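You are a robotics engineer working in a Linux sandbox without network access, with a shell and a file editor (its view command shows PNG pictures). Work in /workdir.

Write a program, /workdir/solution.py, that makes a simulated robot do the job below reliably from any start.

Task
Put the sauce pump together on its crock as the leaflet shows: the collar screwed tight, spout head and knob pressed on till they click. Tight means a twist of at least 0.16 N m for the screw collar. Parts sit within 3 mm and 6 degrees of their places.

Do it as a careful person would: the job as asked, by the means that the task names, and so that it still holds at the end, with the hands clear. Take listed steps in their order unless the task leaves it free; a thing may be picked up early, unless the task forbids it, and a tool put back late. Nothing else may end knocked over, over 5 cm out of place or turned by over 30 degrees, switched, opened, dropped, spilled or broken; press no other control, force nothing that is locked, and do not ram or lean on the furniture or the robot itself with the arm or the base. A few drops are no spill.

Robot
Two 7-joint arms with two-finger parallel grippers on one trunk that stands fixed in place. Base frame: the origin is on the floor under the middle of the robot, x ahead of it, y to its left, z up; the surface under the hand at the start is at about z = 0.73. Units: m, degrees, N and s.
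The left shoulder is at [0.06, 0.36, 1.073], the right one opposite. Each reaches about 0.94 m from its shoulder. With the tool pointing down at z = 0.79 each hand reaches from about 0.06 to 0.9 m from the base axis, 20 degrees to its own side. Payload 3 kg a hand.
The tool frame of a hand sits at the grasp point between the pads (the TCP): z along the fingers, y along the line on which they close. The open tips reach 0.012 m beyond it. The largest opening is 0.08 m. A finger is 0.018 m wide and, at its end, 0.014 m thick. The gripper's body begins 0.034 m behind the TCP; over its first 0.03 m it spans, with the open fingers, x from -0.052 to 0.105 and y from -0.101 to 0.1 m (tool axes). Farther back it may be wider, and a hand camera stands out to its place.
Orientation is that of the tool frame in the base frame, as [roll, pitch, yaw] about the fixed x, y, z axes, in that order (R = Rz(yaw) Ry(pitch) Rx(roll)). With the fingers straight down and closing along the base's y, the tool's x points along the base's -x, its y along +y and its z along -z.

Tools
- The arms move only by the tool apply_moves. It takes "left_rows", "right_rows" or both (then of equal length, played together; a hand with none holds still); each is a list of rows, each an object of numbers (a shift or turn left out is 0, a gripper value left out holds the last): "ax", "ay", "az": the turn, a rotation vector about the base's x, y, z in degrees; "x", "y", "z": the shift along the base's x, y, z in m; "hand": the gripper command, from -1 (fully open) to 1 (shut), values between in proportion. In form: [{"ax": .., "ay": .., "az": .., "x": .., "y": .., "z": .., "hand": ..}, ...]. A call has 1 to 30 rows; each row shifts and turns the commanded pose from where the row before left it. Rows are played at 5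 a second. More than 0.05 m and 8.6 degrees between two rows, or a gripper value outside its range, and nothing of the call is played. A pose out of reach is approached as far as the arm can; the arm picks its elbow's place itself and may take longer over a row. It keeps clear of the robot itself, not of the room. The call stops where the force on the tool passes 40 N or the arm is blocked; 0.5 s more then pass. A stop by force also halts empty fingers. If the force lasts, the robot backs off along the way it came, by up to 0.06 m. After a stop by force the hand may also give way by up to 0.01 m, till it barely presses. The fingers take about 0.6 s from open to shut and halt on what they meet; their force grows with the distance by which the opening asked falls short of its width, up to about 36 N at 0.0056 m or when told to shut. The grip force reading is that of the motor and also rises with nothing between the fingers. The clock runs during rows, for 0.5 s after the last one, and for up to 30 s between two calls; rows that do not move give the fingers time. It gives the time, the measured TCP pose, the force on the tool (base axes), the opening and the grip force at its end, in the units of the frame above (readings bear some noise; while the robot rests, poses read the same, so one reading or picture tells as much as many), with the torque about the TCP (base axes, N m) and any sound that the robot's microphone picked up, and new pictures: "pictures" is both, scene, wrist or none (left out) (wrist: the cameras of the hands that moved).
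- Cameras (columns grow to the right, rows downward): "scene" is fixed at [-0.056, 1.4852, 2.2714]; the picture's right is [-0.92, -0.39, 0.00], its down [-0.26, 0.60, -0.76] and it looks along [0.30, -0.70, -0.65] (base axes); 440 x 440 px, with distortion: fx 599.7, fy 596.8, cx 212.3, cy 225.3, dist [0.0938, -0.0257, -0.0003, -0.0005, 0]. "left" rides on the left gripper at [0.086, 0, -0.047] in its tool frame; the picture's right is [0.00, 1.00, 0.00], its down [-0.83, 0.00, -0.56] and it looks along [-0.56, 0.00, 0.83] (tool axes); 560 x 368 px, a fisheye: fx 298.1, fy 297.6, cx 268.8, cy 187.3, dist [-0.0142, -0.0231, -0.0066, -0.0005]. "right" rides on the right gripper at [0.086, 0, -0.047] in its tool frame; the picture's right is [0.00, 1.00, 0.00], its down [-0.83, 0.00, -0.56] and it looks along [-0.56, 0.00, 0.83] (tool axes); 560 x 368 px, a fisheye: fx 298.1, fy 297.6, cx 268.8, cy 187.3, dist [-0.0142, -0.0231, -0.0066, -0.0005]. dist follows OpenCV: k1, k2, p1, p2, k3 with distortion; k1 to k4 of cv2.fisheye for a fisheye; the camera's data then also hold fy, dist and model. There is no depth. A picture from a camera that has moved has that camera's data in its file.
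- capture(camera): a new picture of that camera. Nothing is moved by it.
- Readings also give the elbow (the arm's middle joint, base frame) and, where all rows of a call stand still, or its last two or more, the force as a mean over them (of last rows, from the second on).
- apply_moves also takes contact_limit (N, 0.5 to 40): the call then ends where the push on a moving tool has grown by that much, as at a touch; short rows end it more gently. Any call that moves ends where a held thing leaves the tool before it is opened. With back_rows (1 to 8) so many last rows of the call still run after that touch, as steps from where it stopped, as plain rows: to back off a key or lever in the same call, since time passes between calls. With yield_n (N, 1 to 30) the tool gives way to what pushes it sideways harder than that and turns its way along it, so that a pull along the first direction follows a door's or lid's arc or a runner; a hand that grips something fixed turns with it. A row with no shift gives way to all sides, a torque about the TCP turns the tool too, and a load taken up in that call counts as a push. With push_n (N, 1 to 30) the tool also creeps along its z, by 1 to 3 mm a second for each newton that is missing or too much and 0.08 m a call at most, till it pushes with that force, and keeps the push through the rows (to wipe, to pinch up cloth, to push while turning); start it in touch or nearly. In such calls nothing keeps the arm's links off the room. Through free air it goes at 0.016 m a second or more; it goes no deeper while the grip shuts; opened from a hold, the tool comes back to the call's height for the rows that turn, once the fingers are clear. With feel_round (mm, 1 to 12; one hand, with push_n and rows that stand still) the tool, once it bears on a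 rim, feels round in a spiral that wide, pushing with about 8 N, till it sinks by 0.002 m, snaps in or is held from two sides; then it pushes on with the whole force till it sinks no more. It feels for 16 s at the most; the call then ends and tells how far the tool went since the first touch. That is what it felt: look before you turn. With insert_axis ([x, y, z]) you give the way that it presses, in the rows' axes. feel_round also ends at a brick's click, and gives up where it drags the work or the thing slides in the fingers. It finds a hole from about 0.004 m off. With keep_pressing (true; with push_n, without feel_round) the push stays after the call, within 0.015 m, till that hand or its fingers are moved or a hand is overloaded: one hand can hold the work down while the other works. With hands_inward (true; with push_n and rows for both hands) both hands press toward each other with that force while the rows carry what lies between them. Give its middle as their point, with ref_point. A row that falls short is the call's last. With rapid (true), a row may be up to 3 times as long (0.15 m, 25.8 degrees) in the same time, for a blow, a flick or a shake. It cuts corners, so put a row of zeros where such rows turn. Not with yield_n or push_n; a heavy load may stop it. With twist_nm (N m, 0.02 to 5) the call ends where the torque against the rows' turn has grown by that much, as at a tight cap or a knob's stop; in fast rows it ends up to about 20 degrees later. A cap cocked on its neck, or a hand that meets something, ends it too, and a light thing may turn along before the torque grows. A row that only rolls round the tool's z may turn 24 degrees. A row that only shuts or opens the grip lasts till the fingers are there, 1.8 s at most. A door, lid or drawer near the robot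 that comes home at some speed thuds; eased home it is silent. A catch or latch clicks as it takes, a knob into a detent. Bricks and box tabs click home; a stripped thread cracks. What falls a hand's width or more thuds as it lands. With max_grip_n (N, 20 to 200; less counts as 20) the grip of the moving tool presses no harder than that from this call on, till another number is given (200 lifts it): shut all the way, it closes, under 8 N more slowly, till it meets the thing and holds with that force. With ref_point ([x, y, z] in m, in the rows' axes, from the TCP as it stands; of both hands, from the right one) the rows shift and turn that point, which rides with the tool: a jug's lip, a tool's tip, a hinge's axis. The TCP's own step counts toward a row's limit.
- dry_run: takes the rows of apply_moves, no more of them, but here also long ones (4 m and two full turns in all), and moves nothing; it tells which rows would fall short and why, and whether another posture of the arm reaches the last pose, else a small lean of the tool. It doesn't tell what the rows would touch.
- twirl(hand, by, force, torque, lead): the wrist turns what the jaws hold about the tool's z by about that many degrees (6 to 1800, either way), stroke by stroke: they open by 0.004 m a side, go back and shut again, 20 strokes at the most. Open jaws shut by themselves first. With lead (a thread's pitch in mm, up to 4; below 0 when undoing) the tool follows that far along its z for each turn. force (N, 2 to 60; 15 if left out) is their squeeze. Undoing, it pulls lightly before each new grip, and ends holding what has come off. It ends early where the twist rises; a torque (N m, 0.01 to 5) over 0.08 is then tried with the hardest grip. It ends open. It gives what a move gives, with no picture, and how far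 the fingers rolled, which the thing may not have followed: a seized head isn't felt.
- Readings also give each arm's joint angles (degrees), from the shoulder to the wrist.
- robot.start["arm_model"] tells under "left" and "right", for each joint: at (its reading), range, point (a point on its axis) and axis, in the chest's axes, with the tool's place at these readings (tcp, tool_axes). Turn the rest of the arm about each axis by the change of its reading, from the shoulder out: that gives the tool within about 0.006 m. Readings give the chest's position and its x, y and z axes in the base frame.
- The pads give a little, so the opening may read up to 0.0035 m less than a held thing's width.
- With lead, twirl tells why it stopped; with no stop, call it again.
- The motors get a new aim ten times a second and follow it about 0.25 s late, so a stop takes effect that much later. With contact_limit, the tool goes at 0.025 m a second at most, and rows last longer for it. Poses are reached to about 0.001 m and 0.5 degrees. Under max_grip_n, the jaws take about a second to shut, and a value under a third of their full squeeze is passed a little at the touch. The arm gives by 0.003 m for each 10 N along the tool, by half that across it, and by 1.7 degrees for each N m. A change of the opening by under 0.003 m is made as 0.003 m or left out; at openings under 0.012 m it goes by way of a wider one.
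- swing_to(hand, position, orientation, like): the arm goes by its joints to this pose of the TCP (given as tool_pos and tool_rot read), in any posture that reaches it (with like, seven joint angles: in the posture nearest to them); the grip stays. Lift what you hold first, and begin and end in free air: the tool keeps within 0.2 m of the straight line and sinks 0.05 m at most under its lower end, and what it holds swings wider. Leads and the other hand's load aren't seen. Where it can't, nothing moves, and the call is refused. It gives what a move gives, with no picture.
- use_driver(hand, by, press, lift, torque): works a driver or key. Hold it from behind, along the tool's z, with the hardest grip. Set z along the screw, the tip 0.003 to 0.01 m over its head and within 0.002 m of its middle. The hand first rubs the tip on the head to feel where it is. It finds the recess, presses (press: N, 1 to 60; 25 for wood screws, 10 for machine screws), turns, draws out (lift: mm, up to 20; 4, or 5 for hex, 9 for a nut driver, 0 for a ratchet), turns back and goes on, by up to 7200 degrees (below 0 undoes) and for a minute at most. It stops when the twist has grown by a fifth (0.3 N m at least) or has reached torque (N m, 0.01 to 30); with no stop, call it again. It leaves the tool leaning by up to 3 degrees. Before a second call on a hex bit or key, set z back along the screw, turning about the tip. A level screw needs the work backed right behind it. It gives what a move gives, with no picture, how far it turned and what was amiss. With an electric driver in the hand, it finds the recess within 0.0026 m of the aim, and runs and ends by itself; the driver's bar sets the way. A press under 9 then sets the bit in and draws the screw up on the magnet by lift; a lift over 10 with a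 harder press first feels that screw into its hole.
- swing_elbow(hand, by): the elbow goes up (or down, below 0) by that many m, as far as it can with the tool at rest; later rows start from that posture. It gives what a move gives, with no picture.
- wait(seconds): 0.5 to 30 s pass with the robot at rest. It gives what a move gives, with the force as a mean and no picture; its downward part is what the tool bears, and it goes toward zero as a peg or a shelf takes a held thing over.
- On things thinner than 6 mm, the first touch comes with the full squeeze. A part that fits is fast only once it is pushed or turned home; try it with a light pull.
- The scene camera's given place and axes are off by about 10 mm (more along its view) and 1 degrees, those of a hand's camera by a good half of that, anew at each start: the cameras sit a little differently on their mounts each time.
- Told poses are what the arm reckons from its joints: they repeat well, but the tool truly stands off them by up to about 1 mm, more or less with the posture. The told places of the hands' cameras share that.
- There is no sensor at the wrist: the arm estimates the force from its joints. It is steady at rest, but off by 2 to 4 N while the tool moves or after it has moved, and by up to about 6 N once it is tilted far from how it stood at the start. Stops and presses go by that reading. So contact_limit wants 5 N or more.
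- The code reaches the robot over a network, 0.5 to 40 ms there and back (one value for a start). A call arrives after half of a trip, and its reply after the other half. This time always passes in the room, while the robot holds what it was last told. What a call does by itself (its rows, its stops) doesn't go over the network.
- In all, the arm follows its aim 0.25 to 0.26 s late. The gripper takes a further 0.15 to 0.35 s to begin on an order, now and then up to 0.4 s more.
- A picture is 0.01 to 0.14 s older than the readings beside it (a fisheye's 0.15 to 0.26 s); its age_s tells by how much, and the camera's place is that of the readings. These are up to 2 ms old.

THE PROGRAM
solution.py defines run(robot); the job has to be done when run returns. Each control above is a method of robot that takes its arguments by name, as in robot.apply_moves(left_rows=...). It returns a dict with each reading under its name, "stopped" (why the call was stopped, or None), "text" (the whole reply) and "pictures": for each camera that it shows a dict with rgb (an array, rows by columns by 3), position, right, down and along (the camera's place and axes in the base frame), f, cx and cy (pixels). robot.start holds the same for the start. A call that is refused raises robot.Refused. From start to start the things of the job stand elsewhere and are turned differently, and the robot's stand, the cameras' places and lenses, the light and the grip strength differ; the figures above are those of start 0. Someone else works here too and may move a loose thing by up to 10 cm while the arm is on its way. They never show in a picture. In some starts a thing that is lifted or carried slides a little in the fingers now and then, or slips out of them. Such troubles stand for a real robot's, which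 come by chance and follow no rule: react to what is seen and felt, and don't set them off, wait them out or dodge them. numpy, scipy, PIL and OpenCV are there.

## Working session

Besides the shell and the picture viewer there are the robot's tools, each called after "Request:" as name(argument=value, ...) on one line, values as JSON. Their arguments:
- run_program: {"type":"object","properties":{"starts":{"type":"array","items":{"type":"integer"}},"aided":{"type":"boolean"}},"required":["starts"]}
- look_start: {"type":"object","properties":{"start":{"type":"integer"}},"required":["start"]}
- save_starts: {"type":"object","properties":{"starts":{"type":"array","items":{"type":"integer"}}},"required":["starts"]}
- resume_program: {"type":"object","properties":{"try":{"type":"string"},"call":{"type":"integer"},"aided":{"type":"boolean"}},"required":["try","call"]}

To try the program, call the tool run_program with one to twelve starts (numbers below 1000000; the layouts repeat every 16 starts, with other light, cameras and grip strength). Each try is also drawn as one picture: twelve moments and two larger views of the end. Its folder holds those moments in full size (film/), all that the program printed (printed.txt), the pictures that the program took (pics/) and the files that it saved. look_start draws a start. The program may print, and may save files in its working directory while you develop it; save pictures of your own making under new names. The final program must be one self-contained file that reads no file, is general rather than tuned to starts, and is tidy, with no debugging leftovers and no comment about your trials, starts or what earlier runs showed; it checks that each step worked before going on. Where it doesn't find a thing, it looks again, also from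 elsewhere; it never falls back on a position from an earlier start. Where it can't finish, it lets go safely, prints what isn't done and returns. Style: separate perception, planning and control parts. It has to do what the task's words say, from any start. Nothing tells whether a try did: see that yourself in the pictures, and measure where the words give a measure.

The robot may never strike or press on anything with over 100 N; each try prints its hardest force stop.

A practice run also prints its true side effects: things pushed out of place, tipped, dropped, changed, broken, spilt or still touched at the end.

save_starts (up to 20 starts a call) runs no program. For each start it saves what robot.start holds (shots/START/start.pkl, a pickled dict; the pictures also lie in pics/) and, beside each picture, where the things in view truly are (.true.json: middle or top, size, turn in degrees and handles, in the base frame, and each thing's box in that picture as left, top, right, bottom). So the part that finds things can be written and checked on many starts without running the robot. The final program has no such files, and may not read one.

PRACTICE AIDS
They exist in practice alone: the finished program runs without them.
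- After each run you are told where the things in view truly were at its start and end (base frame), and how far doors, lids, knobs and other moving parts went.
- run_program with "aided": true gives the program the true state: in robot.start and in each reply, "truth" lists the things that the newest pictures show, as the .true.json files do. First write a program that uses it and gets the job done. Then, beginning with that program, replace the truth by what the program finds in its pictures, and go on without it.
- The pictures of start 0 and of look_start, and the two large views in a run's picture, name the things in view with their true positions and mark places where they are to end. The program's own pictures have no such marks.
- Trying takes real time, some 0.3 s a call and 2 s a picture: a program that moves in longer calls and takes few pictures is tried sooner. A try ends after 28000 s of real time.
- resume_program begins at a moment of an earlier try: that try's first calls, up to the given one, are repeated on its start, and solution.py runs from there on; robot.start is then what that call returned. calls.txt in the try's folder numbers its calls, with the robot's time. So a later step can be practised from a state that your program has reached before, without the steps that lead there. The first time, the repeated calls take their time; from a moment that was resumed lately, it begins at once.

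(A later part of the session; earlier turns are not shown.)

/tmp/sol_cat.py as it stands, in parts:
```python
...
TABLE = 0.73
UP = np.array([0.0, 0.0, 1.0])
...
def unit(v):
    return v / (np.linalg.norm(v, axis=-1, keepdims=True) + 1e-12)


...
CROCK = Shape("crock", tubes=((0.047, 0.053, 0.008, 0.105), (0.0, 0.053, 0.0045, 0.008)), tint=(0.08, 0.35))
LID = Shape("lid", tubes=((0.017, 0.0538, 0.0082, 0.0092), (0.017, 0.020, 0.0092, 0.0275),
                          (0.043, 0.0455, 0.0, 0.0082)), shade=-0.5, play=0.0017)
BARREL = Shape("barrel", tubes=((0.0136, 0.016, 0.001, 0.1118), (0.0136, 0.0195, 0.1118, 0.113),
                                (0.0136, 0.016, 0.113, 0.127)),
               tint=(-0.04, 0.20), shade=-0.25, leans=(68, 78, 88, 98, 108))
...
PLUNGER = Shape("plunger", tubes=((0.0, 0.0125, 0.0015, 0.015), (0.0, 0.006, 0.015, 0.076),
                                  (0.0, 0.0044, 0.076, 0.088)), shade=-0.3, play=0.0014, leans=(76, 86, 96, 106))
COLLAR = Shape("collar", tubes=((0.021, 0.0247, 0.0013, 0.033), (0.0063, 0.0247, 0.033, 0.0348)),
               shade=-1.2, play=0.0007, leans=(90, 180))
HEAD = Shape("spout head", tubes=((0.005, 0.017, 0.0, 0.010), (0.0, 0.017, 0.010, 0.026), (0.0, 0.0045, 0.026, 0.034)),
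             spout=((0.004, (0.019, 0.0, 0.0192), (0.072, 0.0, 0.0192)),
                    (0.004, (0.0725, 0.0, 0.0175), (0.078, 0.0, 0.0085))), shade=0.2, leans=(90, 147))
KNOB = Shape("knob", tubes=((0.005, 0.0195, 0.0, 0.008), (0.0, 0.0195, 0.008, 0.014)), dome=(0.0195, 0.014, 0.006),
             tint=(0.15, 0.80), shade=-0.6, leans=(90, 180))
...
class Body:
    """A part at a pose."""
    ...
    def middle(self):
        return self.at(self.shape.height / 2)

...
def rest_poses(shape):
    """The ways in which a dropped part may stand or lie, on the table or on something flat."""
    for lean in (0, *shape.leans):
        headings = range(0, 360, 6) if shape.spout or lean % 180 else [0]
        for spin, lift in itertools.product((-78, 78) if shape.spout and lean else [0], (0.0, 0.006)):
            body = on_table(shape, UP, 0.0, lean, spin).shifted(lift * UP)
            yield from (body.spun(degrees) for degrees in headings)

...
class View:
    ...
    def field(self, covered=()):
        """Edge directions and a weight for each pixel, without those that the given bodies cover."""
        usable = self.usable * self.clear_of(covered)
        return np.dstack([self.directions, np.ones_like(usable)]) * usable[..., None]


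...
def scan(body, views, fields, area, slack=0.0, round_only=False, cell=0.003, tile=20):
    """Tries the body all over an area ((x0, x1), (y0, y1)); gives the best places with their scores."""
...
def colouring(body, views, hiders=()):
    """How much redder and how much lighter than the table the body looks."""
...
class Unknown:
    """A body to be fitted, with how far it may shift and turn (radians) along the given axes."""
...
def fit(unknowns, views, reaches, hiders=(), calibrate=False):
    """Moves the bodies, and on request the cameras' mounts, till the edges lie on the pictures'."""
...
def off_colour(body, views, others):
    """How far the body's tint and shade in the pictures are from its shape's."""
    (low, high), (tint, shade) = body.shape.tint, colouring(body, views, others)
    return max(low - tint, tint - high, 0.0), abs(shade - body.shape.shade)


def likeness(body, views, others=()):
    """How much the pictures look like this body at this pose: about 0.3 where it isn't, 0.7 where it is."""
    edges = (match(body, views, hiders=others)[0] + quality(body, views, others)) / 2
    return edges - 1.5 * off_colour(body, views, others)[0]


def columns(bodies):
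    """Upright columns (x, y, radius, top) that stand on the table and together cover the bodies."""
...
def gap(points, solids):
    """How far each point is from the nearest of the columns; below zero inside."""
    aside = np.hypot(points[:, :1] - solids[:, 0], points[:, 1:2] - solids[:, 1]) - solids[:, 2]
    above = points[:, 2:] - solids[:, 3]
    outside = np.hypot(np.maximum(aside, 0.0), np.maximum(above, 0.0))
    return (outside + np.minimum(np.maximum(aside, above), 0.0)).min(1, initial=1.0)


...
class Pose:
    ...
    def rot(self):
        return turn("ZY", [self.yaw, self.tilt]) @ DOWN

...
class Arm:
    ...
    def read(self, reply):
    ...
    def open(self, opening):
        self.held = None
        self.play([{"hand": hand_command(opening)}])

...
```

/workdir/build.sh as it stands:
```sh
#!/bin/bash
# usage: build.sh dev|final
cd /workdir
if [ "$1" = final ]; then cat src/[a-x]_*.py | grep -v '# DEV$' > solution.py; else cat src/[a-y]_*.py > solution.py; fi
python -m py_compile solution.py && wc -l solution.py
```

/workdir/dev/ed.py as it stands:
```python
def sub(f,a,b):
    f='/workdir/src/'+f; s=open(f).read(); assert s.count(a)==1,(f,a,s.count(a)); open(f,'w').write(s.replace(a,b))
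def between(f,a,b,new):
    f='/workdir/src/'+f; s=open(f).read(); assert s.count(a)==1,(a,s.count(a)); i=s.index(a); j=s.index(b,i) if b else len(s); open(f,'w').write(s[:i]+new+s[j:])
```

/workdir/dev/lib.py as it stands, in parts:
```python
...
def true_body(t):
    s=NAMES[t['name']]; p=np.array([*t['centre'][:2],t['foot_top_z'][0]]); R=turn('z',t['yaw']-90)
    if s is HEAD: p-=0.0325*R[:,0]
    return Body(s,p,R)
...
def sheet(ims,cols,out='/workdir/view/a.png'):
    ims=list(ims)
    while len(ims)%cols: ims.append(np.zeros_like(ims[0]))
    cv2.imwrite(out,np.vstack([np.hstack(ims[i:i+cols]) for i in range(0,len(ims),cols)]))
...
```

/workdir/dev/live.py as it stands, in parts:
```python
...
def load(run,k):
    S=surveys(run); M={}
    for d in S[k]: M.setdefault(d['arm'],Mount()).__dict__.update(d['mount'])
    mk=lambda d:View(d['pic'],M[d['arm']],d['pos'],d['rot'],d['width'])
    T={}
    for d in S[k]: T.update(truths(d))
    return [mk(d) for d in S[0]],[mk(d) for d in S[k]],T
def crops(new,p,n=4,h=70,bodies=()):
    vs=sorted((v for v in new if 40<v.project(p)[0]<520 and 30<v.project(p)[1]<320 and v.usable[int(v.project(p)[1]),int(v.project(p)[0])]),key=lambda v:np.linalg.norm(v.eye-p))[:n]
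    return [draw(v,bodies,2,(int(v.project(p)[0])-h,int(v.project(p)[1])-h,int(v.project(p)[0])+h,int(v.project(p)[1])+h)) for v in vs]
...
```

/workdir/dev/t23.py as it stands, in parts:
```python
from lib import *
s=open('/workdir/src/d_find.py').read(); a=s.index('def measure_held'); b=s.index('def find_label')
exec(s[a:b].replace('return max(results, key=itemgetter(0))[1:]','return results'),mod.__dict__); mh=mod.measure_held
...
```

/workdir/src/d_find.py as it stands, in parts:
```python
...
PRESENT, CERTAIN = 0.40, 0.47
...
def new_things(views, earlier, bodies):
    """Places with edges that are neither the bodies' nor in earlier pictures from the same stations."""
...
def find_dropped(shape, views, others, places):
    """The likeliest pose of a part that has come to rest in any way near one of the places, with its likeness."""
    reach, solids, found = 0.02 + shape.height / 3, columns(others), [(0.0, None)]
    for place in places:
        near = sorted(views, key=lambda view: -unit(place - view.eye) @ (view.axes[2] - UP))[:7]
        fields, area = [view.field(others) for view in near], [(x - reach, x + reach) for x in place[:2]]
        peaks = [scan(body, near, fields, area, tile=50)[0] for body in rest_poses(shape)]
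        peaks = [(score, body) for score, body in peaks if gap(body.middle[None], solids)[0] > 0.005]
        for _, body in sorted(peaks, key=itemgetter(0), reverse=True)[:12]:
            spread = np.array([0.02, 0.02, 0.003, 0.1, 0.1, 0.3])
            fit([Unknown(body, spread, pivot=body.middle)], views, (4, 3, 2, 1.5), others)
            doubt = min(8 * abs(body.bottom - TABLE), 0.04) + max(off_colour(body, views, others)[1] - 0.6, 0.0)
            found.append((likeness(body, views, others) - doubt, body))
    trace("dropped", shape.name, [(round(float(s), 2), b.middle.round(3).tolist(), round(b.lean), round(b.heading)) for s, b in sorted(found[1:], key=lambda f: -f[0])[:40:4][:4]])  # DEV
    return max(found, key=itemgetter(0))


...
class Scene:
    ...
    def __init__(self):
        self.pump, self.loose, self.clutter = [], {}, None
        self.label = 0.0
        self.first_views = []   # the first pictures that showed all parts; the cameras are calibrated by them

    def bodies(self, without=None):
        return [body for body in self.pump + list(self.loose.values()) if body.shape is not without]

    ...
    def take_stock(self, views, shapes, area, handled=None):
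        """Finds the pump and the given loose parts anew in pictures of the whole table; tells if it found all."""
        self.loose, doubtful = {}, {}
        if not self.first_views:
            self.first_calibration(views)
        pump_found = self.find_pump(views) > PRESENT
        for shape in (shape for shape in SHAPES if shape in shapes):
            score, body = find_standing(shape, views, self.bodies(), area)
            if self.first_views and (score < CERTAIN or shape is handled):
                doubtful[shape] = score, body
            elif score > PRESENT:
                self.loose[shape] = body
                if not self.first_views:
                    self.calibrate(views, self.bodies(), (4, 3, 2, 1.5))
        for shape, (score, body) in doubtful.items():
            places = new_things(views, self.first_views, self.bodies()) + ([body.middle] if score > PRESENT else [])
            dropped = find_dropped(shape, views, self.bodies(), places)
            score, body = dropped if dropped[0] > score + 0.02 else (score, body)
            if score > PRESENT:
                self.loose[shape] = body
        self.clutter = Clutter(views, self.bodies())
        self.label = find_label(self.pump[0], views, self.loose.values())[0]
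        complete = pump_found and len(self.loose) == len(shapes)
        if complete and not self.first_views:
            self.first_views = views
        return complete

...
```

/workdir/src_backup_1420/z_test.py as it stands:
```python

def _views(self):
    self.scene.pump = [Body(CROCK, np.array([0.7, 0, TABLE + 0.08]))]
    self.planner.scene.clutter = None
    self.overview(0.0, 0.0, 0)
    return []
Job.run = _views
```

```bash
cd /workdir; sed -n 360,700p src/f_ctrl.py; cat src/y_dev.py src/z_test.py
```

```text
            poses += [start, *way[::1 + len(way) // 10], planner.over(goal, held), goal]
            if not arm.reaches(poses):
                trace("  UNREACHED", goal)  # DEV
                planner.shunned.append((arm.side, goal, np.inf))
                return False
            held = in_tool(body, goal.pos, goal.rot)
            start = planner.over(goal, held)
        return True

    def lower_around(self, grip, body, yaw, tilt):
        """Lowers the open fingers around a part and closes them."""
        grasp = grasp_pose(grip, body, yaw, tilt)
        self.arm.close_on(grasp, grip.width, headroom(body, grasp))

    def take(self, transfer):
        """Measures a part from two sides, grasps it and lifts it."""
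        grip, shape, yaw, tilt = transfer.grip, transfer.grip.shape, transfer.grasp.yaw, transfer.grasp.tilt
        trace("TAKE", shape.name, transfer.side, round(yaw), tilt, round(transfer.cost), transfer.spot and transfer.spot.pos)  # DEV
        arm = self.use(transfer.side)
        views, body = [], self.scene.loose[shape]
        if shape is not BALL:    # it mirrors the table, so its outline shows only from close by
            views.append(self.look_at(body.middle, (yaw + 90, yaw - 90), 0.10, sides=[arm.side]))
            body = self.check_loose(shape, views)
        grasp = grasp_pose(grip, body, yaw, tilt)
        self.travel(grasp, grip.width + GRASP_SLACK)
        arm.go(grasp.shifted((headroom(body, grasp) + 0.025) * UP), step=0.015)
        views.append(arm.look())
        body, self.handled = self.check_loose(shape, views), shape
        self.lower_around(grip, body, yaw, tilt)
        across = arm.rot[:, 1]
        del self.scene.loose[shape]
        arm.hold(body.shifted(across * np.dot(arm.pos - body.middle, across)), grip)
        self.rise()

    def put_down(self, spot, place):
        """Sets the held part down on a free spot of the table."""
        arm = self.arm
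        self.travel(place)
        self.check_held(arm.look())
        pose = holding_pose(arm.held, spot.pos, place.yaw)
        arm.go(pose.shifted(0.025 * UP), step=0.02)
        arm.move(pose.shifted(-0.004 * UP), step=0.002, contact_limit=7)
        compare("  put down", arm.load)  # DEV
        self.scene.loose[spot.shape] = spot
        arm.open(arm.grip.width + GRASP_SLACK)
        self.rise()

    def hand_over(self):
        """Passes a part that was picked up fallen to the other hand, which takes it by its top."""
        giver, taker = sorted(self.arms.values(), key=lambda arm: arm is not self.holder)
        grip = TOP_GRIPS.get(giver.held.shape, giver.grip)
        for _ in range(2):
            self.check_held(giver.look())
            poses = meeting(giver.side, giver.grip, giver.held)
            if poses is None:
                raise Setback(f"the other hand can't get at the {grip.shape.name}")
            self.travel(poses[0])
        goal, body, self.arm = poses[1].shifted(giver.pos - poses[0].pos), giver.load, taker
        trace("HANDOVER", poses, giver.joints); compare("  offered", body)  # DEV
        self.travel(goal.shifted(0.07 * body.axis), grip.width + GRASP_SLACK)
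        try:
            taker.close_on(goal, grip.width, grip.shape.height - grip.tips, body.axis)
        except Setback:
            taker.open(grip.width + GRASP_SLACK)
            taker.back_off()
            raise
        taker.robot.capture(camera="scene"); trace("  taker", taker.joints)  # DEV
        giver.open(giver.opening + GRASP_SLACK)
        taker.hold(body, grip)
        giver.back_off()
        self.arm = giver

    def set_aside(self):
        """Stands the held part on a free spot."""
        if abs(upright_tilt(self.use(self.holder.side).held)) > STEEPEST:
            self.hand_over()
        arm = self.use(self.holder.side)
        way = self.planner.setting_aside(arm.side, arm.grip, arm.held)
        if way is None:
            raise Setback(f"there is no free spot for the {arm.held.shape.name}")
        self.put_down(*way)

    def stand_up(self, step):
        """Picks up a part that has fallen over and stands it on the table again."""
        transfer = next(filter(self.bears_out, itertools.islice(self.planner.gatherings(step, self.arm.side), 12)), None)
        if transfer is None:
            raise Setback(f"there is no clear way to pick up the {step.shape.name}")
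        self.take(transfer)
        self.set_aside()

    def make_room(self):
        """Slides the empty crock a little by its wall, if the job can't well be done where it stands."""
        way = self.planner.making_room()
        if way:
            side, grasp, shift = way
            arm = self.use(side)
            self.travel(grasp, WALL_GRIP.width + GRASP_SLACK)
            self.check_pump(arm.look())
            self.lower_around(WALL_GRIP, self.scene.pump[0], grasp.yaw, grasp.tilt)
            self.room_made = True
            arm.go(arm.pose.shifted(shift), step=0.003)
            self.scene.pump = [self.scene.pump[0].shifted(shift)]
            arm.open(WALL_GRIP.width + GRASP_SLACK)
            self.rise()
            self.check_pump(arm.look())
        self.room_made = True

    def bring_into_reach(self, step):
        """Moves a part over the table till it can well go onto the pump; gives the way to do that, or None."""
        if self.scene.loose[step.shape].fallen:
            self.stand_up(step)
        for _ in range(12):
            transfer = self.planner.transfer(step, self.arm.side, relay=step not in self.relayed)
            if transfer is None or not transfer.spot and (step is not self.todo[0] or self.bears_out(transfer)):
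                return transfer
            if transfer.spot and self.bears_out(transfer):
                self.take(transfer)
                self.put_down(transfer.spot, transfer.place)
                self.relayed.add(step)
        return None

    def fetch(self, step):
        """Takes the step's part. Awkward parts are moved first, while the pump is still low."""
        for later in self.todo[1:] if step is LAST_LOW_STEP else ():
            self.bring_into_reach(later)
        transfer = self.bring_into_reach(step)
        if transfer is None:
            raise Setback(f"there is no clear way to take the {step.shape.name}")
        self.take(transfer)

    # ---- fitting

    def over_pump(self, step, yaw, height, offset=(0.0, 0.0)):
        """The tool pose that holds the part over its guide, with its underside at this height."""
        place = self.scene.fitted(step.guide).pos * [1, 1, 0] + turn("z", yaw) @ [*offset, TABLE + height]
        return holding_pose(self.arm.held, place, yaw)

    def sight(self, doubt=0.001):
        view = self.arm.look()
        self.check_held(view, doubt)
        self.check_pump(view)

    def insert(self, step):
        """Lowers the held part into or onto the pump, probing round about if it catches on a rim, and lets go."""
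        arm = self.use(self.holder.side)
        _, place = self.planner.fitting(arm.side, step, arm.held)
        if place is None:
            raise Setback(f"the {arm.side} arm can't bring the {step.shape.name} onto the pump")
        self.travel(place)
        self.offered = True
        self.sight()
        for attempt, offset in enumerate(self.PROBES):
            arm.go(self.over_pump(step, place.yaw, step.entry + 0.012), step=0.01)
            self.sight(0.0 if attempt else 0.001)
            arm.sounds.clear()
            for height in (0.006, 0.002):
                arm.move(self.over_pump(step, place.yaw, step.entry + height, offset), step=0.003, contact_limit=8)
            depth = release_height(step, arm.held)
            goal = self.over_pump(step, place.yaw, depth - (0.0 if step.way == "drop" else 0.003), offset)
            trace("  aim", ((arm.pos - goal.pos) * 1000).round(1))  # DEV
            if arm.pos[2] - goal.pos[2] < 0.02 or arm.move(goal.shifted(0.012 * UP), step=0.004, contact_limit=8):
                arm.move(goal, step=0.002, contact_limit=8)
            height = arm.load.pos[2] - TABLE
            trace("  short", round((height - depth) * 1000, 1), arm.force, bool(arm.reply["stopped"]))  # DEV
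            compare("  at", arm.load)  # DEV
            if height < depth + 0.003 and (step.way != "snap" or arm.snap(height - step.seat + 0.004)):
                self.snapped.add(step)
                arm.open(step.width + 0.010)
                return
            arm.move(arm.pose.at_height(self.over_pump(step, place.yaw, step.entry + 0.012).pos[2]), step=0.01)
        raise Setback(f"the {step.shape.name} doesn't go onto the {step.guide.name}")

    def adjust(self, step, twist):
        """Grips the pump's top part, presses it home if it hasn't clicked yet, and turns it."""
        way = self.planner.turning(step, twist, self.arm.side)
        if way is None:
            raise Setback(f"no arm reaches the {step.shape.name} on the pump")
        side, grasp, twist = way
        trace("ADJUST", step.shape.name, side, grasp, twist)  # DEV
        arm = self.use(side)
        self.travel(grasp, step.width + GRASP_SLACK)
        self.check_pump(arm.look())
        body = self.scene.fitted(step.shape)
        self.lower_around(step, body, grasp.yaw, grasp.tilt)
        if step not in self.snapped:
            arm.sounds.clear()
            if not arm.snap(step.touch - step.seat + 0.004):
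                raise Setback(f"the {step.shape.name} doesn't click")
            self.snapped.add(step)
        start = arm.pose
        for share in np.linspace(0, 1, 2 + int(abs(twist) / 45))[1:]:
            arm.move(grasp_pose(step, body, start.yaw + share * twist, start.tilt).at_height(start.pos[2]))
        arm.open(step.width + 0.010)
        self.rise()

    def align_spout(self, step):
        """Sees to it that the step's part has clicked and that the spout points over the label."""
        for _ in range(5):
            views, head = self.read_label(), self.scene.fitted(HEAD)
            views.append(self.look_at(head.at(0.05), (self.scene.label + 60, self.scene.label - 60)))
            twist = wrap(self.scene.label - self.scene.measure_spout(views))
            compare(f"  twist {twist:.1f}", self.scene.fitted(HEAD))  # DEV
            if abs(twist) < 2.5 and step in self.snapped:
                return
            self.adjust(step, twist)
        raise Setback("the spout doesn't stay over the label")

    def screw(self, step):
        """Screws the collar down stroke by stroke, till it sits on its seat and feels tight."""
        side = self.planner.screwing()
        if side is None:
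            raise Setback("no arm reaches the collar from above")
        arm, opening, grip_height, tight = self.use(side), step.width + GRASP_SLACK, None, False
        for _ in range(12):
            centre = self.scene.fitted(COLLAR).pos
            yaw = max(yaw_for_roll(side, centre, roll) for roll in (-150, 90))
            self.travel(Pose(centre, arm.pose.yaw if tight else yaw), opening)
            collar = self.follow_collar()
            left = collar.pos[2] - TABLE - step.seat
            if tight and left < 0.0015:
                return
            self.travel(Pose(collar.pos, yaw), opening)
            palm_on_rod = Pose(collar.pos, yaw).at_height(TABLE + step.entry - PALM_BEHIND)
            arm.go(palm_on_rod.shifted(0.02 * UP), step=0.015)
            arm.go(palm_on_rod.shifted(0.008 * UP), step=0.004)
            if grip_height is None:
                arm.move(palm_on_rod.shifted(-0.004 * UP), step=0.001, contact_limit=6)
                grip_height = arm.pos[2] + 0.002
            arm.move(palm_on_rod.at_height(grip_height), step=0.002)
            arm.shut(step.width)
            turned, tight = arm.stroke(360 * (left - 0.0003) / THREAD_PITCH, 240)
            collar.pos[2] = max(collar.pos[2] - THREAD_PITCH * turned / 360, TABLE + step.seat)
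            arm.open(opening)
        raise Setback("the collar doesn't come tight")

    def follow_collar(self):
        """Measures the pump anew. The collar's height is reckoned from its turns unless the picture says otherwise."""
        view = self.arm.look()
        self.check_pump(view)
        collar, (height, score) = self.scene.fitted(COLLAR), self.scene.measure_height([view])
        compare(f"  collar {score:.2f} reckoned {(collar.pos[2] - TABLE - 0.112) * 1000:.1f} seen {(height - TABLE - 0.112) * 1000:.1f}", collar)  # DEV
        if score > PRESENT and abs(height - collar.pos[2]) > 0.0016:
            collar.pos[2] = height
        return collar

    # ---- the whole job

    def carry_out(self, step):
        if not self.room_made:
            self.make_room()
        if step not in self.placed:
            if not self.holder:
                if step.shape is HEAD:
                    self.read_label()
                if step.way == "drop":
                    self.bore = self.peer(step.shape)
                self.snapped.discard(step)
                self.fetch(step)
            self.insert(step)
            if not self.confirm(step):
                raise Setback(f"the {step.shape.name} doesn't show on the pump")
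        if step.way == "screw":
            self.screw(step)
        elif step.way == "snap":
            self.align_spout(step)

    def recover(self, setback):
        """Gets clear and takes stock anew. A held part goes back onto the table unless only the scene changed."""
        if getattr(setback, "pose", None):
            self.planner.shunned.append((self.arm.side, setback.pose, 40))
        if not self.arm.held:
            self.arm.open(self.arm.opening + 0.010)
        self.rise(self.OVERHEAD - 0.02)
        self.survey()
        if self.holder and not (isinstance(setback, Moved) and self.holder.grip is self.todo[0]):
            self.set_aside()

    def let_go(self):
        """Stands a held part on the table or, failing that, lowers it as it is till it touches."""
        if self.holder and self.attempt(self.set_aside) and self.holder:
            arm = self.use(self.holder.side)
            spot = next(self.planner.free_spots(arm.held.shape), None)
            if spot:
                self.travel(Pose(spot.pos, yaw_for_roll(arm.side, spot.pos, -30)), exact=False)
            arm.move(arm.pose.at_height(TABLE + 0.015), step=0.004, contact_limit=8)
        self.arm.open(self.arm.opening + 0.010)

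    def attempt(self, action, *arguments):
        """Runs an action; gives what went wrong, if anything."""
        try:
            action(*arguments)
        except (Setback, self.arm.robot.Refused) as setback:
            print("Setback:", setback)
            trace("SETBACK", setback)  # DEV
            self.arm.robot.capture(camera="scene"); self.arm.robot.capture(camera=self.arm.side); show_truth()  # DEV
            return setback
        return None

    def run(self):
        """Does the steps in order and gets the hands clear; gives the steps that aren't done."""
        setback, setbacks = None, 0
        while self.todo and setbacks < self.TRIES:
            if setback or not self.scene.pump:
                setback = self.attempt(self.recover, setback)
            setback = setback or self.attempt(self.carry_out, self.todo[0])
            setbacks = setbacks + 1 if setback else 0
            if not setback:
                self.todo.pop(0)
        self.attempt(self.let_go)
        self.attempt(self.park)
        return self.todo


def run(robot):
    robot = recorded(robot)  # DEV
    left = Job(robot).run()
    print("Not done: " + ", ".join(step.shape.name for step in left) if left else "The pump is put together.")


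import pickle, time
TRUTH, LOG, LAST, FIRST = {}, [], {}, {}
TRUE_NAMES = {'sauce crock': CROCK, 'crock lid': LID, 'pump barrel': BARREL, 'valve ball': BALL, 'pump spring': SPRING, 'pump plunger': PLUNGER, 'screw collar': COLLAR, 'spout head': HEAD, 'push knob': KNOB}
def trace(*a):
    with open('trace.txt', 'a') as f: print(*a, file=f)
class recorded:
    def __init__(s, robot):
        s.robot, s.start, s.n, s.Refused = robot, robot.start, 0, robot.Refused
        s.note(robot.start)
    def note(s, r):
        names = [t['name'] for t in r.get('truth') or []]
        for t in r.get('truth') or []:
            if t['name'] in TRUE_NAMES:
                sh = TRUE_NAMES[t['name']]
                TRUTH[sh] = t; FIRST.setdefault(sh, t)
            if names.count(t['name']) > 1 or t['name'] in ('tier spacer', 'leaflet'): continue
            p = LAST.get(t['name'])
            if p and np.hypot(*np.subtract(p['centre'], t['centre'])[:2]) > 0.004 and abs(t['foot_top_z'][0] - TABLE) < .003 and abs(p['foot_top_z'][0] - TABLE) < .003:
                trace('   MOVED', t['name'], p['centre'], '->', t['centre'], 'yaw', p['yaw'], t['yaw'], 'call', s.n, 'tcps', r['left_tool_pos'], r['right_tool_pos'])
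            LAST[t['name']] = t
        with open('truths.pkl', 'ab') as f:
            pickle.dump((s.n, {k: v for k, v in r.items() if k not in ('pictures', 'arm_model')}), f)
        return r
    def __getattr__(s, name):
        def call(**k):
            r = getattr(s.robot, name)(**k); s.n += 1
            for l in r['text'].split('\n'):
                if not l.startswith(('time_s', 'left_', 'right_', 'chest')) and 'joints allow' not in l and 'changed by as much' not in l and 'picture' not in l and l.strip():
                    trace(f'   >> call {s.n} t={r.get("time_s")}', l[:160])
            LOG.append(s.n)
            return s.note(r)
        return call
def note_view(arm):
    with open('views.pkl', 'ab') as f:
        pickle.dump(dict(call=len(LOG), arm=arm.side, pic=arm.reply['pictures'][arm.side], pos=arm.pos, rot=arm.rot, width=arm.opening, truth=arm.reply.get('truth'),
                         mount=dict(arm.mount.__dict__), held=arm.held and (arm.held.shape.name, arm.held.pos, arm.held.rot)), f)
def truth_label():
    return TRUTH and wrap(TRUTH[CROCK]['yaw'] - 90)
def true_yaws():
    return [TRUTH[s]['yaw'] if s in TRUTH else 0 for s in (COLLAR, LID, CROCK)]
def compare(tag, body):
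    t = TRUTH.get(body.shape)
    if t is None:
        return trace('  ', tag, body.shape.name[:6], body.pos.round(4), f'lean {body.lean:.0f}', f'#{len(LOG)}')
    p = np.array([*t['centre'][:2], t['foot_top_z'][0]]); extra = ''; q = body.middle; q[2] = body.pos[2]
    if body.lies: p, q = np.array(t['centre']), body.middle
    if body.shape.spout:
        p -= 0.0325 * turn('z', t['yaw'] - 90)[:, 0]; extra = f"spin {wrap(heading(body.rot[:, 0]) - t['yaw'] + 90):.1f}"
    if t['tilt']: extra += f" TILT {t['tilt']}"
    trace('  ', tag, body.shape.name[:6], 'err', ((q - p) * 1000).round(1), extra, f'#{len(LOG)}')
def show_truth():
    for sh, t in TRUTH.items():
        f = FIRST.get(sh)
        if f and (f['centre'] != t['centre'] or t['tilt']): trace('   TRUTH', sh.name, f['centre'], '->', t['centre'], 'tilt', t['tilt'], 'yaw', t['yaw'])



_take, _done = Job.take, set()
VICTIMS = (BARREL, SPRING, PLUNGER, COLLAR, HEAD, KNOB)
def _topple(self, transfer):
    _take(self, transfer)
    arm, shape = self.arm, transfer.grip.shape
    if shape in _done or shape not in VICTIMS: return
    _done.add(shape)
    rng = np.random.default_rng(int(abs(self.scene.pump[0].pos[0]) * 1e7) + len(_done))
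    spots = list(itertools.islice(self.planner.free_spots(shape), 0, 48 if shape.spout else 6, 8 if shape.spout else 1))
    solids = columns(self.scene.bodies())
    for _ in range(300):
        spot = spots[rng.integers(len(spots))]
        tilt = upright_tilt(arm.held) + (rng.uniform(28, 40) if shape.height > 0.05 else rng.uniform(50, 62))
        pose = Pose(spot.pos, yaw_for_roll(arm.side, spot.pos, rng.uniform(-170, 80)), min(tilt, 54.9))
        low = pose.carrying(arm.held)
        pose = pose.shifted((spot.pos - low.middle) * [1, 1, 0] + (TABLE - low.bottom + (0.004 if shape.height > 0.05 else rng.uniform(0.04, 0.11))) * UP)
        if self.planner.strain(arm.side, pose, pose.pos[2] + 0.2) + self.planner.crowding(arm.side, pose, transfer.grip, solids, Body(BALL, spot.pos * 0)) < 30: break
    else:
        return
    self.travel(pose); arm.go(pose, step=0.015)
    arm.open(0.08); arm.rest(3); arm.back_off(0.04)
    trace("TOPPLED", shape.name)
    raise Setback("toppled on purpose")
Job.take = _topple
```

```bash
cd /workdir; cat dev/live.py; cat dev/lib.py | head -40; grep -n "dropped\|news\|TRUTH\|SETBACK" runs/037_start8/trace.txt | tail -30 | cut -c1-220
```

```text
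from lib import *
mod.trace=lambda *a:None
def surveys(run):
    """lists of 12 views that make an overview"""
    A=run_views(run); out=[]; i=0
    st=lambda d:abs(d['pos'][2]-1.0)<0.045 or d['pos'][2]>1.0
    while i+12<=len(A):
        a=[d['arm'] for d in A[i:i+12]]
        if len(set(a[:6]))==1 and len(set(a[6:]))==1 and a[0]!=a[6] and all(d['pos'][2]>.99 for d in A[i:i+12]) and abs(A[i]['pos'][1]+A[i+6]['pos'][1])<.01: out.append(A[i:i+12]); i+=12
        else: i+=1
    return out
def load(run,k):
    S=surveys(run); M={}
    for d in S[k]: M.setdefault(d['arm'],Mount()).__dict__.update(d['mount'])
    mk=lambda d:View(d['pic'],M[d['arm']],d['pos'],d['rot'],d['width'])
    T={}
    for d in S[k]: T.update(truths(d))
    return [mk(d) for d in S[0]],[mk(d) for d in S[k]],T
def crops(new,p,n=4,h=70,bodies=()):
    vs=sorted((v for v in new if 40<v.project(p)[0]<520 and 30<v.project(p)[1]<320 and v.usable[int(v.project(p)[1]),int(v.project(p)[0])]),key=lambda v:np.linalg.norm(v.eye-p))[:n]
    return [draw(v,bodies,2,(int(v.project(p)[0])-h,int(v.project(p)[1])-h,int(v.project(p)[0])+h,int(v.project(p)[1])+h)) for v in vs]
if __name__=='__main__':
    old,new,T=load('037_start8',5); ims=crops(new,np.array(T[HEAD]['centre']),5); print(T[HEAD])
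    old,new,T=load('037_start12',1); ims+=crops(new,np.array(T[BARREL]['centre']),5); print(T[BARREL])
    sheet(ims,5)
import sys,glob,pickle,time,os
import numpy as np, cv2
ns={'__name__':'sol'}
import types
mod=types.ModuleType('sol'); sys.modules['sol']=mod
src=''.join(open(f).read() for f in sorted(glob.glob('/workdir/src/[a-y]_*.py')))
open('/tmp/sol_cat.py','w').write(src)
exec(compile(src,'/tmp/sol_cat.py','exec'),mod.__dict__)
globals().update({k:v for k,v in mod.__dict__.items() if not k.startswith('__')})
NAMES={'sauce crock':CROCK,'crock lid':LID,'pump barrel':BARREL,'valve ball':BALL,'pump spring':SPRING,'pump plunger':PLUNGER,'screw collar':COLLAR,'spout head':HEAD,'push knob':KNOB}
def true_body(t):
    s=NAMES[t['name']]; p=np.array([*t['centre'][:2],t['foot_top_z'][0]]); R=turn('z',t['yaw']-90)
    if s is HEAD: p-=0.0325*R[:,0]
    return Body(s,p,R)
def rotm(r): return Rotation.from_euler('xyz',r,degrees=True).as_matrix()
def survey(f):
    d=pickle.load(open(f,'rb')); M={'left':Mount(),'right':Mount()}
    V=[View(v['pic'],M[v['arm']],np.array(v['pos']),rotm(v['rot']),v['width']) for v in d['views']]
    T={NAMES[t['name']].name:true_body(t) for t in d['truth'] if t['name'] in NAMES}
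    return V,M,T,d
SURV=sorted(glob.glob('/workdir/runs/01[45]_*/survey.pkl'),key=lambda f:int(f.split('start')[1].split('/')[0]))
def draw(view,bodies,S=1,crop=None,col=(0,0,255),apart=3):
    im=cv2.resize(np.clip(view.rgb,0,255).astype('u1')[...,::-1],None,fx=S,fy=S,interpolation=cv2.INTER_CUBIC)
    m=cv2.resize(view.usable,None,fx=S,fy=S,interpolation=cv2.INTER_NEAREST); e=cv2.morphologyEx(m,cv2.MORPH_GRADIENT,np.ones((2,2)))>0; im[e]=(255,128,0)
    for b in bodies:
        for u in view.edges_of(b,apart,hiders=bodies)[1]:
            x,y=((u+.5)*S).astype(int)
            if 0<=x<im.shape[1] and 0<=y<im.shape[0]: im[y:y+1+(S>2),x:x+1+(S>2)]=col
    if crop is not None:
        x0,y0,x1,y1=[int(c*S) for c in crop]; im=cv2.copyMakeBorder(im,600,600,600,600,0)[y0+600:y1+600,x0+600:x1+600]
    return np.ascontiguousarray(im[::-1,::-1])
def sheet(ims,cols,out='/workdir/view/a.png'):
    ims=list(ims)
    while len(ims)%cols: ims.append(np.zeros_like(ims[0]))
    cv2.imwrite(out,np.vstack([np.hstack(ims[i:i+cols]) for i in range(0,len(ims),cols)]))
BYNAME={s.name:s for s in SHAPES+(CROCK,)}
def stock(f):
    V,M,T,d=survey(f); m,b=pickle.load(open(f.replace('survey.pkl','stock.pkl'),'rb'))
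    for k in M: M[k].__dict__.update(m[k])
    for v in V: v.update()
446:news [([0.75, -0.01], 0.172), ([0.36, -0.15], 0.032), ([0.83, -0.15], 0.032), ([0.38, 0.0], 0.024), ([0.36, 0.17], 0.013)]
447:dropped spout head [(0.3, [0.843, -0.177, 0.746], 141, 178), (0.26, [0.849, -0.14, 0.748], 147, 158), (0.25, [0.848, -0.139, 0.75], 145, 161), (0.21, [0.718, -0.014, 0.746], 146, -108)]
456:news []
457:dropped spout head []
468:news []
469:dropped spout head []
476:SETBACK the spout head is nowhere to be seen
479:   TRUTH crock [0.656, -0.032, 0.782] -> [0.657, -0.031, 0.782] tilt 0 yaw -142.0
480:   TRUTH lid [0.728, 0.134, 0.744] -> [0.658, -0.03, 0.842] tilt 0 yaw 128.0
481:   TRUTH barrel [0.79, -0.137, 0.794] -> [0.658, -0.033, 0.809] tilt 0 yaw -13.0
482:   TRUTH ball [0.532, -0.081, 0.739] -> [0.658, -0.032, 0.758] tilt 21 yaw 33.0
483:   TRUTH spring [0.605, 0.169, 0.76] -> [0.657, -0.032, 0.8] tilt 180 yaw -81.0
484:   TRUTH plunger [0.512, -0.005, 0.774] -> [0.658, -0.03, 0.874] tilt 0 yaw 139.0
485:   TRUTH collar [0.579, 0.094, 0.747] -> [0.658, -0.03, 0.86] tilt 0 yaw -128.0
486:   TRUTH spout head [0.684, -0.222, 0.747] -> [0.733, 0.011, 0.742] tilt 90 yaw -52.0
491:news [([0.75, -0.01], 0.17), ([0.83, -0.15], 0.031), ([0.36, -0.16], 0.027), ([0.38, -0.0], 0.021), ([0.34, 0.22], 0.016)]
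492:dropped spout head [(0.3, [0.843, -0.176, 0.746], 141, 178), (0.25, [0.847, -0.178, 0.745], 144, 175), (0.23, [0.841, -0.178, 0.752], 143, -1), (0.21, [0.725, 0.006, 0.746], 145, 73)]
501:news []
502:dropped spout head []
511:news []
512:dropped spout head []
519:SETBACK the spout head is nowhere to be seen
522:   TRUTH crock [0.656, -0.032, 0.782] -> [0.657, -0.031, 0.782] tilt 0 yaw -142.0
523:   TRUTH lid [0.728, 0.134, 0.744] -> [0.658, -0.03, 0.842] tilt 0 yaw 128.0
524:   TRUTH barrel [0.79, -0.137, 0.794] -> [0.658, -0.033, 0.809] tilt 0 yaw -13.0
525:   TRUTH ball [0.532, -0.081, 0.739] -> [0.658, -0.032, 0.758] tilt 21 yaw 33.0
526:   TRUTH spring [0.605, 0.169, 0.76] -> [0.657, -0.032, 0.8] tilt 180 yaw -81.0
527:   TRUTH plunger [0.512, -0.005, 0.774] -> [0.658, -0.03, 0.874] tilt 0 yaw 139.0
528:   TRUTH collar [0.579, 0.094, 0.747] -> [0.658, -0.03, 0.86] tilt 0 yaw -128.0
529:   TRUTH spout head [0.684, -0.222, 0.747] -> [0.733, 0.011, 0.742] tilt 90 yaw -52.0
```

```bash
cd /workdir/dev; cat > t62.py <<'EOF'
from live import *
old,new,T=load('037_start8',5)
print(T[HEAD])
pump=[true_body(T[s]) if s in T else None for s in (CROCK,LID,COLLAR)]
pump=[Body(s,np.array([.657,-.031,TABLE+z])) for s,z in ((CROCK,0),(LID,.098),(BARREL,.016),(PLUNGER,.1),(COLLAR,.112))]
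others=pump+[true_body(T[KNOB])]
place=np.array([.75,-.01,.745])
near = sorted(new, key=lambda view: -unit(place - view.eye) @ (view.axes[2] - UP))[:7]
fields=[v.field(others) for v in near]
area=[(x-.06,x+.06) for x in place[:2]]
t=time.time()
pk=sorted([scan(b,near,fields,area,tile=50)[0] for b in rest_poses(HEAD)],key=lambda p:-p[0])
print(time.time()-t)
res=[]
for s,b in pk[:14]:
    fit([Unknown(b,np.array([0.02, 0.02, 0.003, 0.1, 0.1, 0.3]),pivot=b.middle)],new,(4,3,2,1.5),others)
    l=likeness(b,new,others); res.append((l,b))
    print(round(s,2),round(l,2),b.middle.round(3),round(b.lean),round(b.heading),b.rot[:,0].round(2),np.round(off_colour(b,new,others),2),np.round(colouring(b,new,others),2),round(gap(b.middle[None],columns(others))[0],3))
b=max(res,key=lambda r:r[0])[1]
sheet(crops(new,np.array(T[HEAD]['centre']),6,bodies=[b]),3)
EOF
rm -f ../view/a.png; python t62.py
```

```text
{'name': 'spout head', 'centre': [0.733, 0.011, 0.742], 'size': [0.034, 0.099, 0.035], 'yaw': -52.0, 'tilt': 90, 'foot_top_z': [0.717, 0.767]}
19.787479877471924
0.52 0.59 [0.713 0.036 0.749] 90 -141 [ 0.61 -0.77 -0.17] [0.   0.05] [0.05 0.15] 0.033
0.51 0.59 [0.713 0.036 0.749] 89 -141 [ 0.62 -0.77 -0.15] [0.   0.04] [0.05 0.16] 0.033
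0.41 0.59 [0.713 0.036 0.749] 89 -141 [ 0.62 -0.77 -0.15] [0.   0.04] [0.05 0.16] 0.033
0.39 0.59 [0.713 0.036 0.749] 89 -141 [ 0.62 -0.77 -0.15] [0.   0.04] [0.05 0.16] 0.033
0.37 0.51 [0.713 0.035 0.749] 87 -145 [ 0.55 -0.8  -0.22] [0.   0.27] [ 0.05 -0.07] 0.033
0.37 0.46 [0.714 0.036 0.748] 93 -136 [ 0.69 -0.71 -0.15] [0.   0.19] [0.05 0.01] 0.034
0.37 0.47 [0.719 0.04  0.748] 93 35 [ 0.57 -0.81 -0.13] [0.   0.19] [0.04 0.01] 0.04
0.36 0.36 [0.72  0.041 0.747] 3 -65 [ 0.43 -0.9  -0.05] [0.   0.11] [0.04 0.09] 0.042
0.36 0.37 [0.72  0.043 0.747] 3 -59 [ 0.51 -0.86 -0.03] [0.   0.12] [0.04 0.08] 0.043
0.35 0.43 [0.719 0.039 0.749] 93 33 [ 0.52 -0.83 -0.21] [0.   0.18] [0.05 0.02] 0.04
0.34 0.39 [0.712 0.036 0.746] 153 -148 [ 0.61 -0.79 -0.05] [0.   0.05] [0.05 0.15] 0.033
0.34 0.42 [0.72  0.041 0.748] 88 41 [ 0.65 -0.75 -0.14] [0.   0.17] [0.03 0.03] 0.042
0.34 0.35 [0.72  0.043 0.747] 4 -70 [ 0.34 -0.94 -0.02] [0.   0.14] [0.04 0.06] 0.044
0.34 0.36 [0.72  0.043 0.748] 2 173 [-0.99  0.11 -0.01] [0.   0.39] [ 0.02 -0.19] 0.044
```

```bash
cd /workdir/dev; python - <<'EOF'
from ed import *
sub('d_find.py',"""    reach, solids, found = 0.02 + shape.height / 3, columns(others), [(0.0, None)]
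""","""    reach, solids, found = 0.06 if shape.spout else 0.02 + shape.height / 3, columns(others), [(0.0, None)]
""")
sub('d_find.py',"""            places = new_things(views, self.first_views, self.bodies()) + ([body.middle] if score > PRESENT else [])
            dropped = find_dropped(shape, views, self.bodies(), places)
""","""            self.changes = new_things(views, self.first_views, self.bodies()) or self.changes
            dropped = find_dropped(shape, views, self.bodies(), self.changes + ([body.middle] if score > PRESENT else []))
""")
sub('d_find.py',"""the cameras are calibrated by them
""","""the cameras are calibrated by them
        self.changes = []       # places where later pictures showed something that those don't
""")
EOF
cat t61.py; cat t42.py
```

```text
from lib import *
mod.trace=lambda *a:None
rng=np.random.default_rng(int(sys.argv[1]))
R={1:[(88.2,0)],3:[(90,0)],4:[(96.5,0)],5:[(90,0),(180,0)],6:[(90,81),(146.8,-74)],7:[(180,0)]}
cases=[]
for f in SURV[int(sys.argv[1])::2]:
    V,M,T,B,d=stock(f); out=f.split('/')[-2][4:]
    C=Clutter(V,list(B.values())); t0=time.time()
    for i in R:
      for lean,spin in R[i]:
        S=Scene(); S.pump=[B['crock']]; S.loose={b.shape:b for n,b in B.items() if n!='crock'}; S.clutter=C; S.label=heading(T['crock'].rot[:,0])
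        P=Planner(S).foresee(STEPS[i]); S=P.scene; st=STEPS[i]; b=S.loose.pop(st.shape)
        for k in range(50):
            a=rng.uniform(-180,180); l=on_table(st.shape,b.pos+turn('z',a+rng.normal()*40)[:,0]*(st.shape.height/2+st.shape.radius),a,lean,spin); pts=l.surface()
            if gap(pts,columns(S.bodies())).min()>0.002 and C.lookup(C.room,pts).min()>0.002: break
        S.loose[st.shape]=l
        ok=lambda st=st:next(P.gatherings(st,'left'),None) is not None
        if ok(): continue
        w=[round(x,3) for x in np.arange(0.01,st.shape.height,0.015) if st.shape.height>.05 and ok(replace(st,waist=x))]
        g=[round(x,3) for x in np.arange(0.005,st.shape.height,0.015) if any(P.grasps(replace(st,waist=x),l,None,(0,20,30,40,50,55,-16)))]
        rem=[]
        for s in list(S.loose):
            if s is not st.shape:
                o=S.loose.pop(s)
                if ok(): rem.append(s.name)
                S.loose[s]=o
        p=S.pump; S.pump=[]; nop=ok(); S.pump=p
        print(out,st.shape.name,lean,l.middle[:2].round(2),round(l.heading),'d pump',round(np.hypot(*(l.middle-p[0].pos)[:2]),3),'waists',*w,'| any',*g,'| remove',rem,'nopump',nop,flush=True)
from lib import *
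mod.trace=lambda *a:None
rng=np.random.default_rng(int(sys.argv[1]))
R={1:[(88.2,0)],3:[(90,0)],4:[(96.5,0)],5:[(90,0),(180,0)],6:[(90,81),(146.8,-74)],7:[(180,0)]}
for f in SURV[int(sys.argv[1])::2]:
    V,M,T,B,d=stock(f); out=f.split('/')[-2][4:]
    C=Clutter(V,list(B.values())); t0=time.time()
    for i in R:
      out+=f' || {STEPS[i].shape.name[:3]}'
      for lean,spin in R[i]:
        S=Scene(); S.pump=[B['crock']]; S.loose={b.shape:b for n,b in B.items() if n!='crock'}; S.clutter=C; S.label=heading(T['crock'].rot[:,0])
        P=Planner(S).foresee(STEPS[i]); S=P.scene; st=STEPS[i]; b=S.loose.pop(st.shape)
        for k in range(50):
            a=rng.uniform(-180,180); l=on_table(st.shape,b.pos+turn('z',a+rng.normal()*40)[:,0]*(st.shape.height/2+st.shape.radius),a,lean,spin); pts=l.surface()
            if gap(pts,columns(S.bodies())).min()>0.002 and C.lookup(C.room,pts).min()>0.002: break
        S.loose[st.shape]=l
        t=next(P.gatherings(st,'left'),None)
        if t is None: out+=' NONE%d'%sum(map(len,P.grasps(st,l,'left'))); continue
        out+=f" {t.side[0]}{t.grasp.tilt:+.0f}/{t.place.tilt:+.0f}c{t.cost:.0f}"
        held=in_tool(l,t.grasp.pos,t.grasp.rot); o,k=meeting(t.side,st,held); h=in_tool(o.carrying(held),k.pos,k.rot)
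        assert abs(upright_tilt(h))<0.1,upright_tilt(h)
        if not P.setting_aside('left' if t.side=='right' else 'right',TOP_GRIPS.get(st.shape,st),h): out+='NOSPOT'
    print(out,round(time.time()-t0),flush=True)
```

```bash
cd /workdir/dev; python - <<'EOF'
s=open('t61.py').read()
s=s.replace("        w=[round(x,3) for x in np.arange(0.01,st.shape.height,0.015) if st.shape.height>.05 and ok(replace(st,waist=x))]\n","")
s=s.replace("replace(st,waist=x)","replace(st,foot=x)").replace("'waists',*w,","")
open('t61.py','w').write(s)
EOF
(timeout 560 python t61.py 0 > /tmp/t61_0.txt 2>&1 &) ; timeout 560 python t61.py 1 > /tmp/t61_1.txt 2>&1; sleep 5; cat /tmp/t61_?.txt | cut -c1-200
```

```text
start2 barrel 88.2 [ 0.78 -0.02] 179 d pump 0.084 | any | remove [] nopump True
start4 barrel 88.2 [ 0.68 -0.05] -39 d pump 0.135 | any 0.125 | remove ['spring'] nopump True
start4 spring 90 [0.67 0.04] -150 d pump 0.103 | any | remove [] nopump True
start4 spout head 90 [ 0.83 -0.06] -18 d pump 0.127 | any | remove [] nopump True
start6 spring 90 [0.8  0.05] -72 d pump 0.134 | any | remove ['plunger'] nopump False
start6 plunger 96.5 [0.78 0.21] 76 d pump 0.133 | any 0.02 0.035 0.05 0.065 0.08 | remove [] nopump True
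start6 spout head 90 [0.56 0.1 ] -175 d pump 0.122 | any 0.005 0.02 | remove [] nopump True
start8 spring 90 [0.62 0.13] -21 d pump 0.164 | any | remove ['collar'] nopump False
start1 spout head 90 [0.84 0.04] 90 d pump 0.186 | any | remove [] nopump False
start1 spout head 146.8 [ 0.82 -0.03] -122 d pump 0.218 | any | remove [] nopump False
start5 spout head 90 [ 0.62 -0.01] 95 d pump 0.124 | any | remove [] nopump True
start9 spring 90 [ 0.65 -0.2 ] -126 d pump 0.167 | any 0.005 0.02 0.035 0.05 | remove [] nopump True
start9 collar 90 [0.71 0.04] 125 d pump 0.144 | any | remove [] nopump True
start11 spout head 90 [ 0.54 -0.08] -2 d pump 0.148 | any | remove [] nopump True
start14 spring 90 [0.72 0.01] -168 d pump 0.098 | any | remove [] nopump True
start14 collar 90 [0.61 0.18] -123 d pump 0.124 | any 0.005 | remove [] nopump True
start14 spout head 90 [0.78 0.09] -163 d pump 0.08 | any | remove [] nopump True
start14 spout head 146.8 [0.84 0.06] -18 d pump 0.141 | any | remove [] nopump True
```

```bash
cd /workdir; rm -f src/z_test.py; ./build.sh dev; cat dev/brief.sh dev/rec.sh
```

```text
2120 solution.py
#!/bin/bash
# short report of runs
for d in "$@"; do echo "== $d"; grep -h "bore\|stroke.*[0-9] [0-9-]* [0-9-]*$\|True 0\|twist\|seated\|snap \|SETB\|MOVED\|ADOPT\|UNRE\|SLIP\|ADJUST\|TRUTH\|short.*True\|TAKE.*\[\|Trace\|stopped\|thud\|crack" $d/trace.txt | grep -v "seated 0.[5-9]. dz -\?0" | cut -c1-${W:-170}; done
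#!/bin/bash
for d in "$@"; do echo "== $d"; grep -h "TOPP\|SETB\|dropped\|news\|survey.*TILT\|TAKE\|HANDOVER\|offered\|put down\|grip \|UNRE\|SLIP\|Trace\|stopped\|crack\|rest.*TILT" $d/trace.txt | sed 's/array//g; s/np.float64//g' | cut -c1-${W:-190}; done
```

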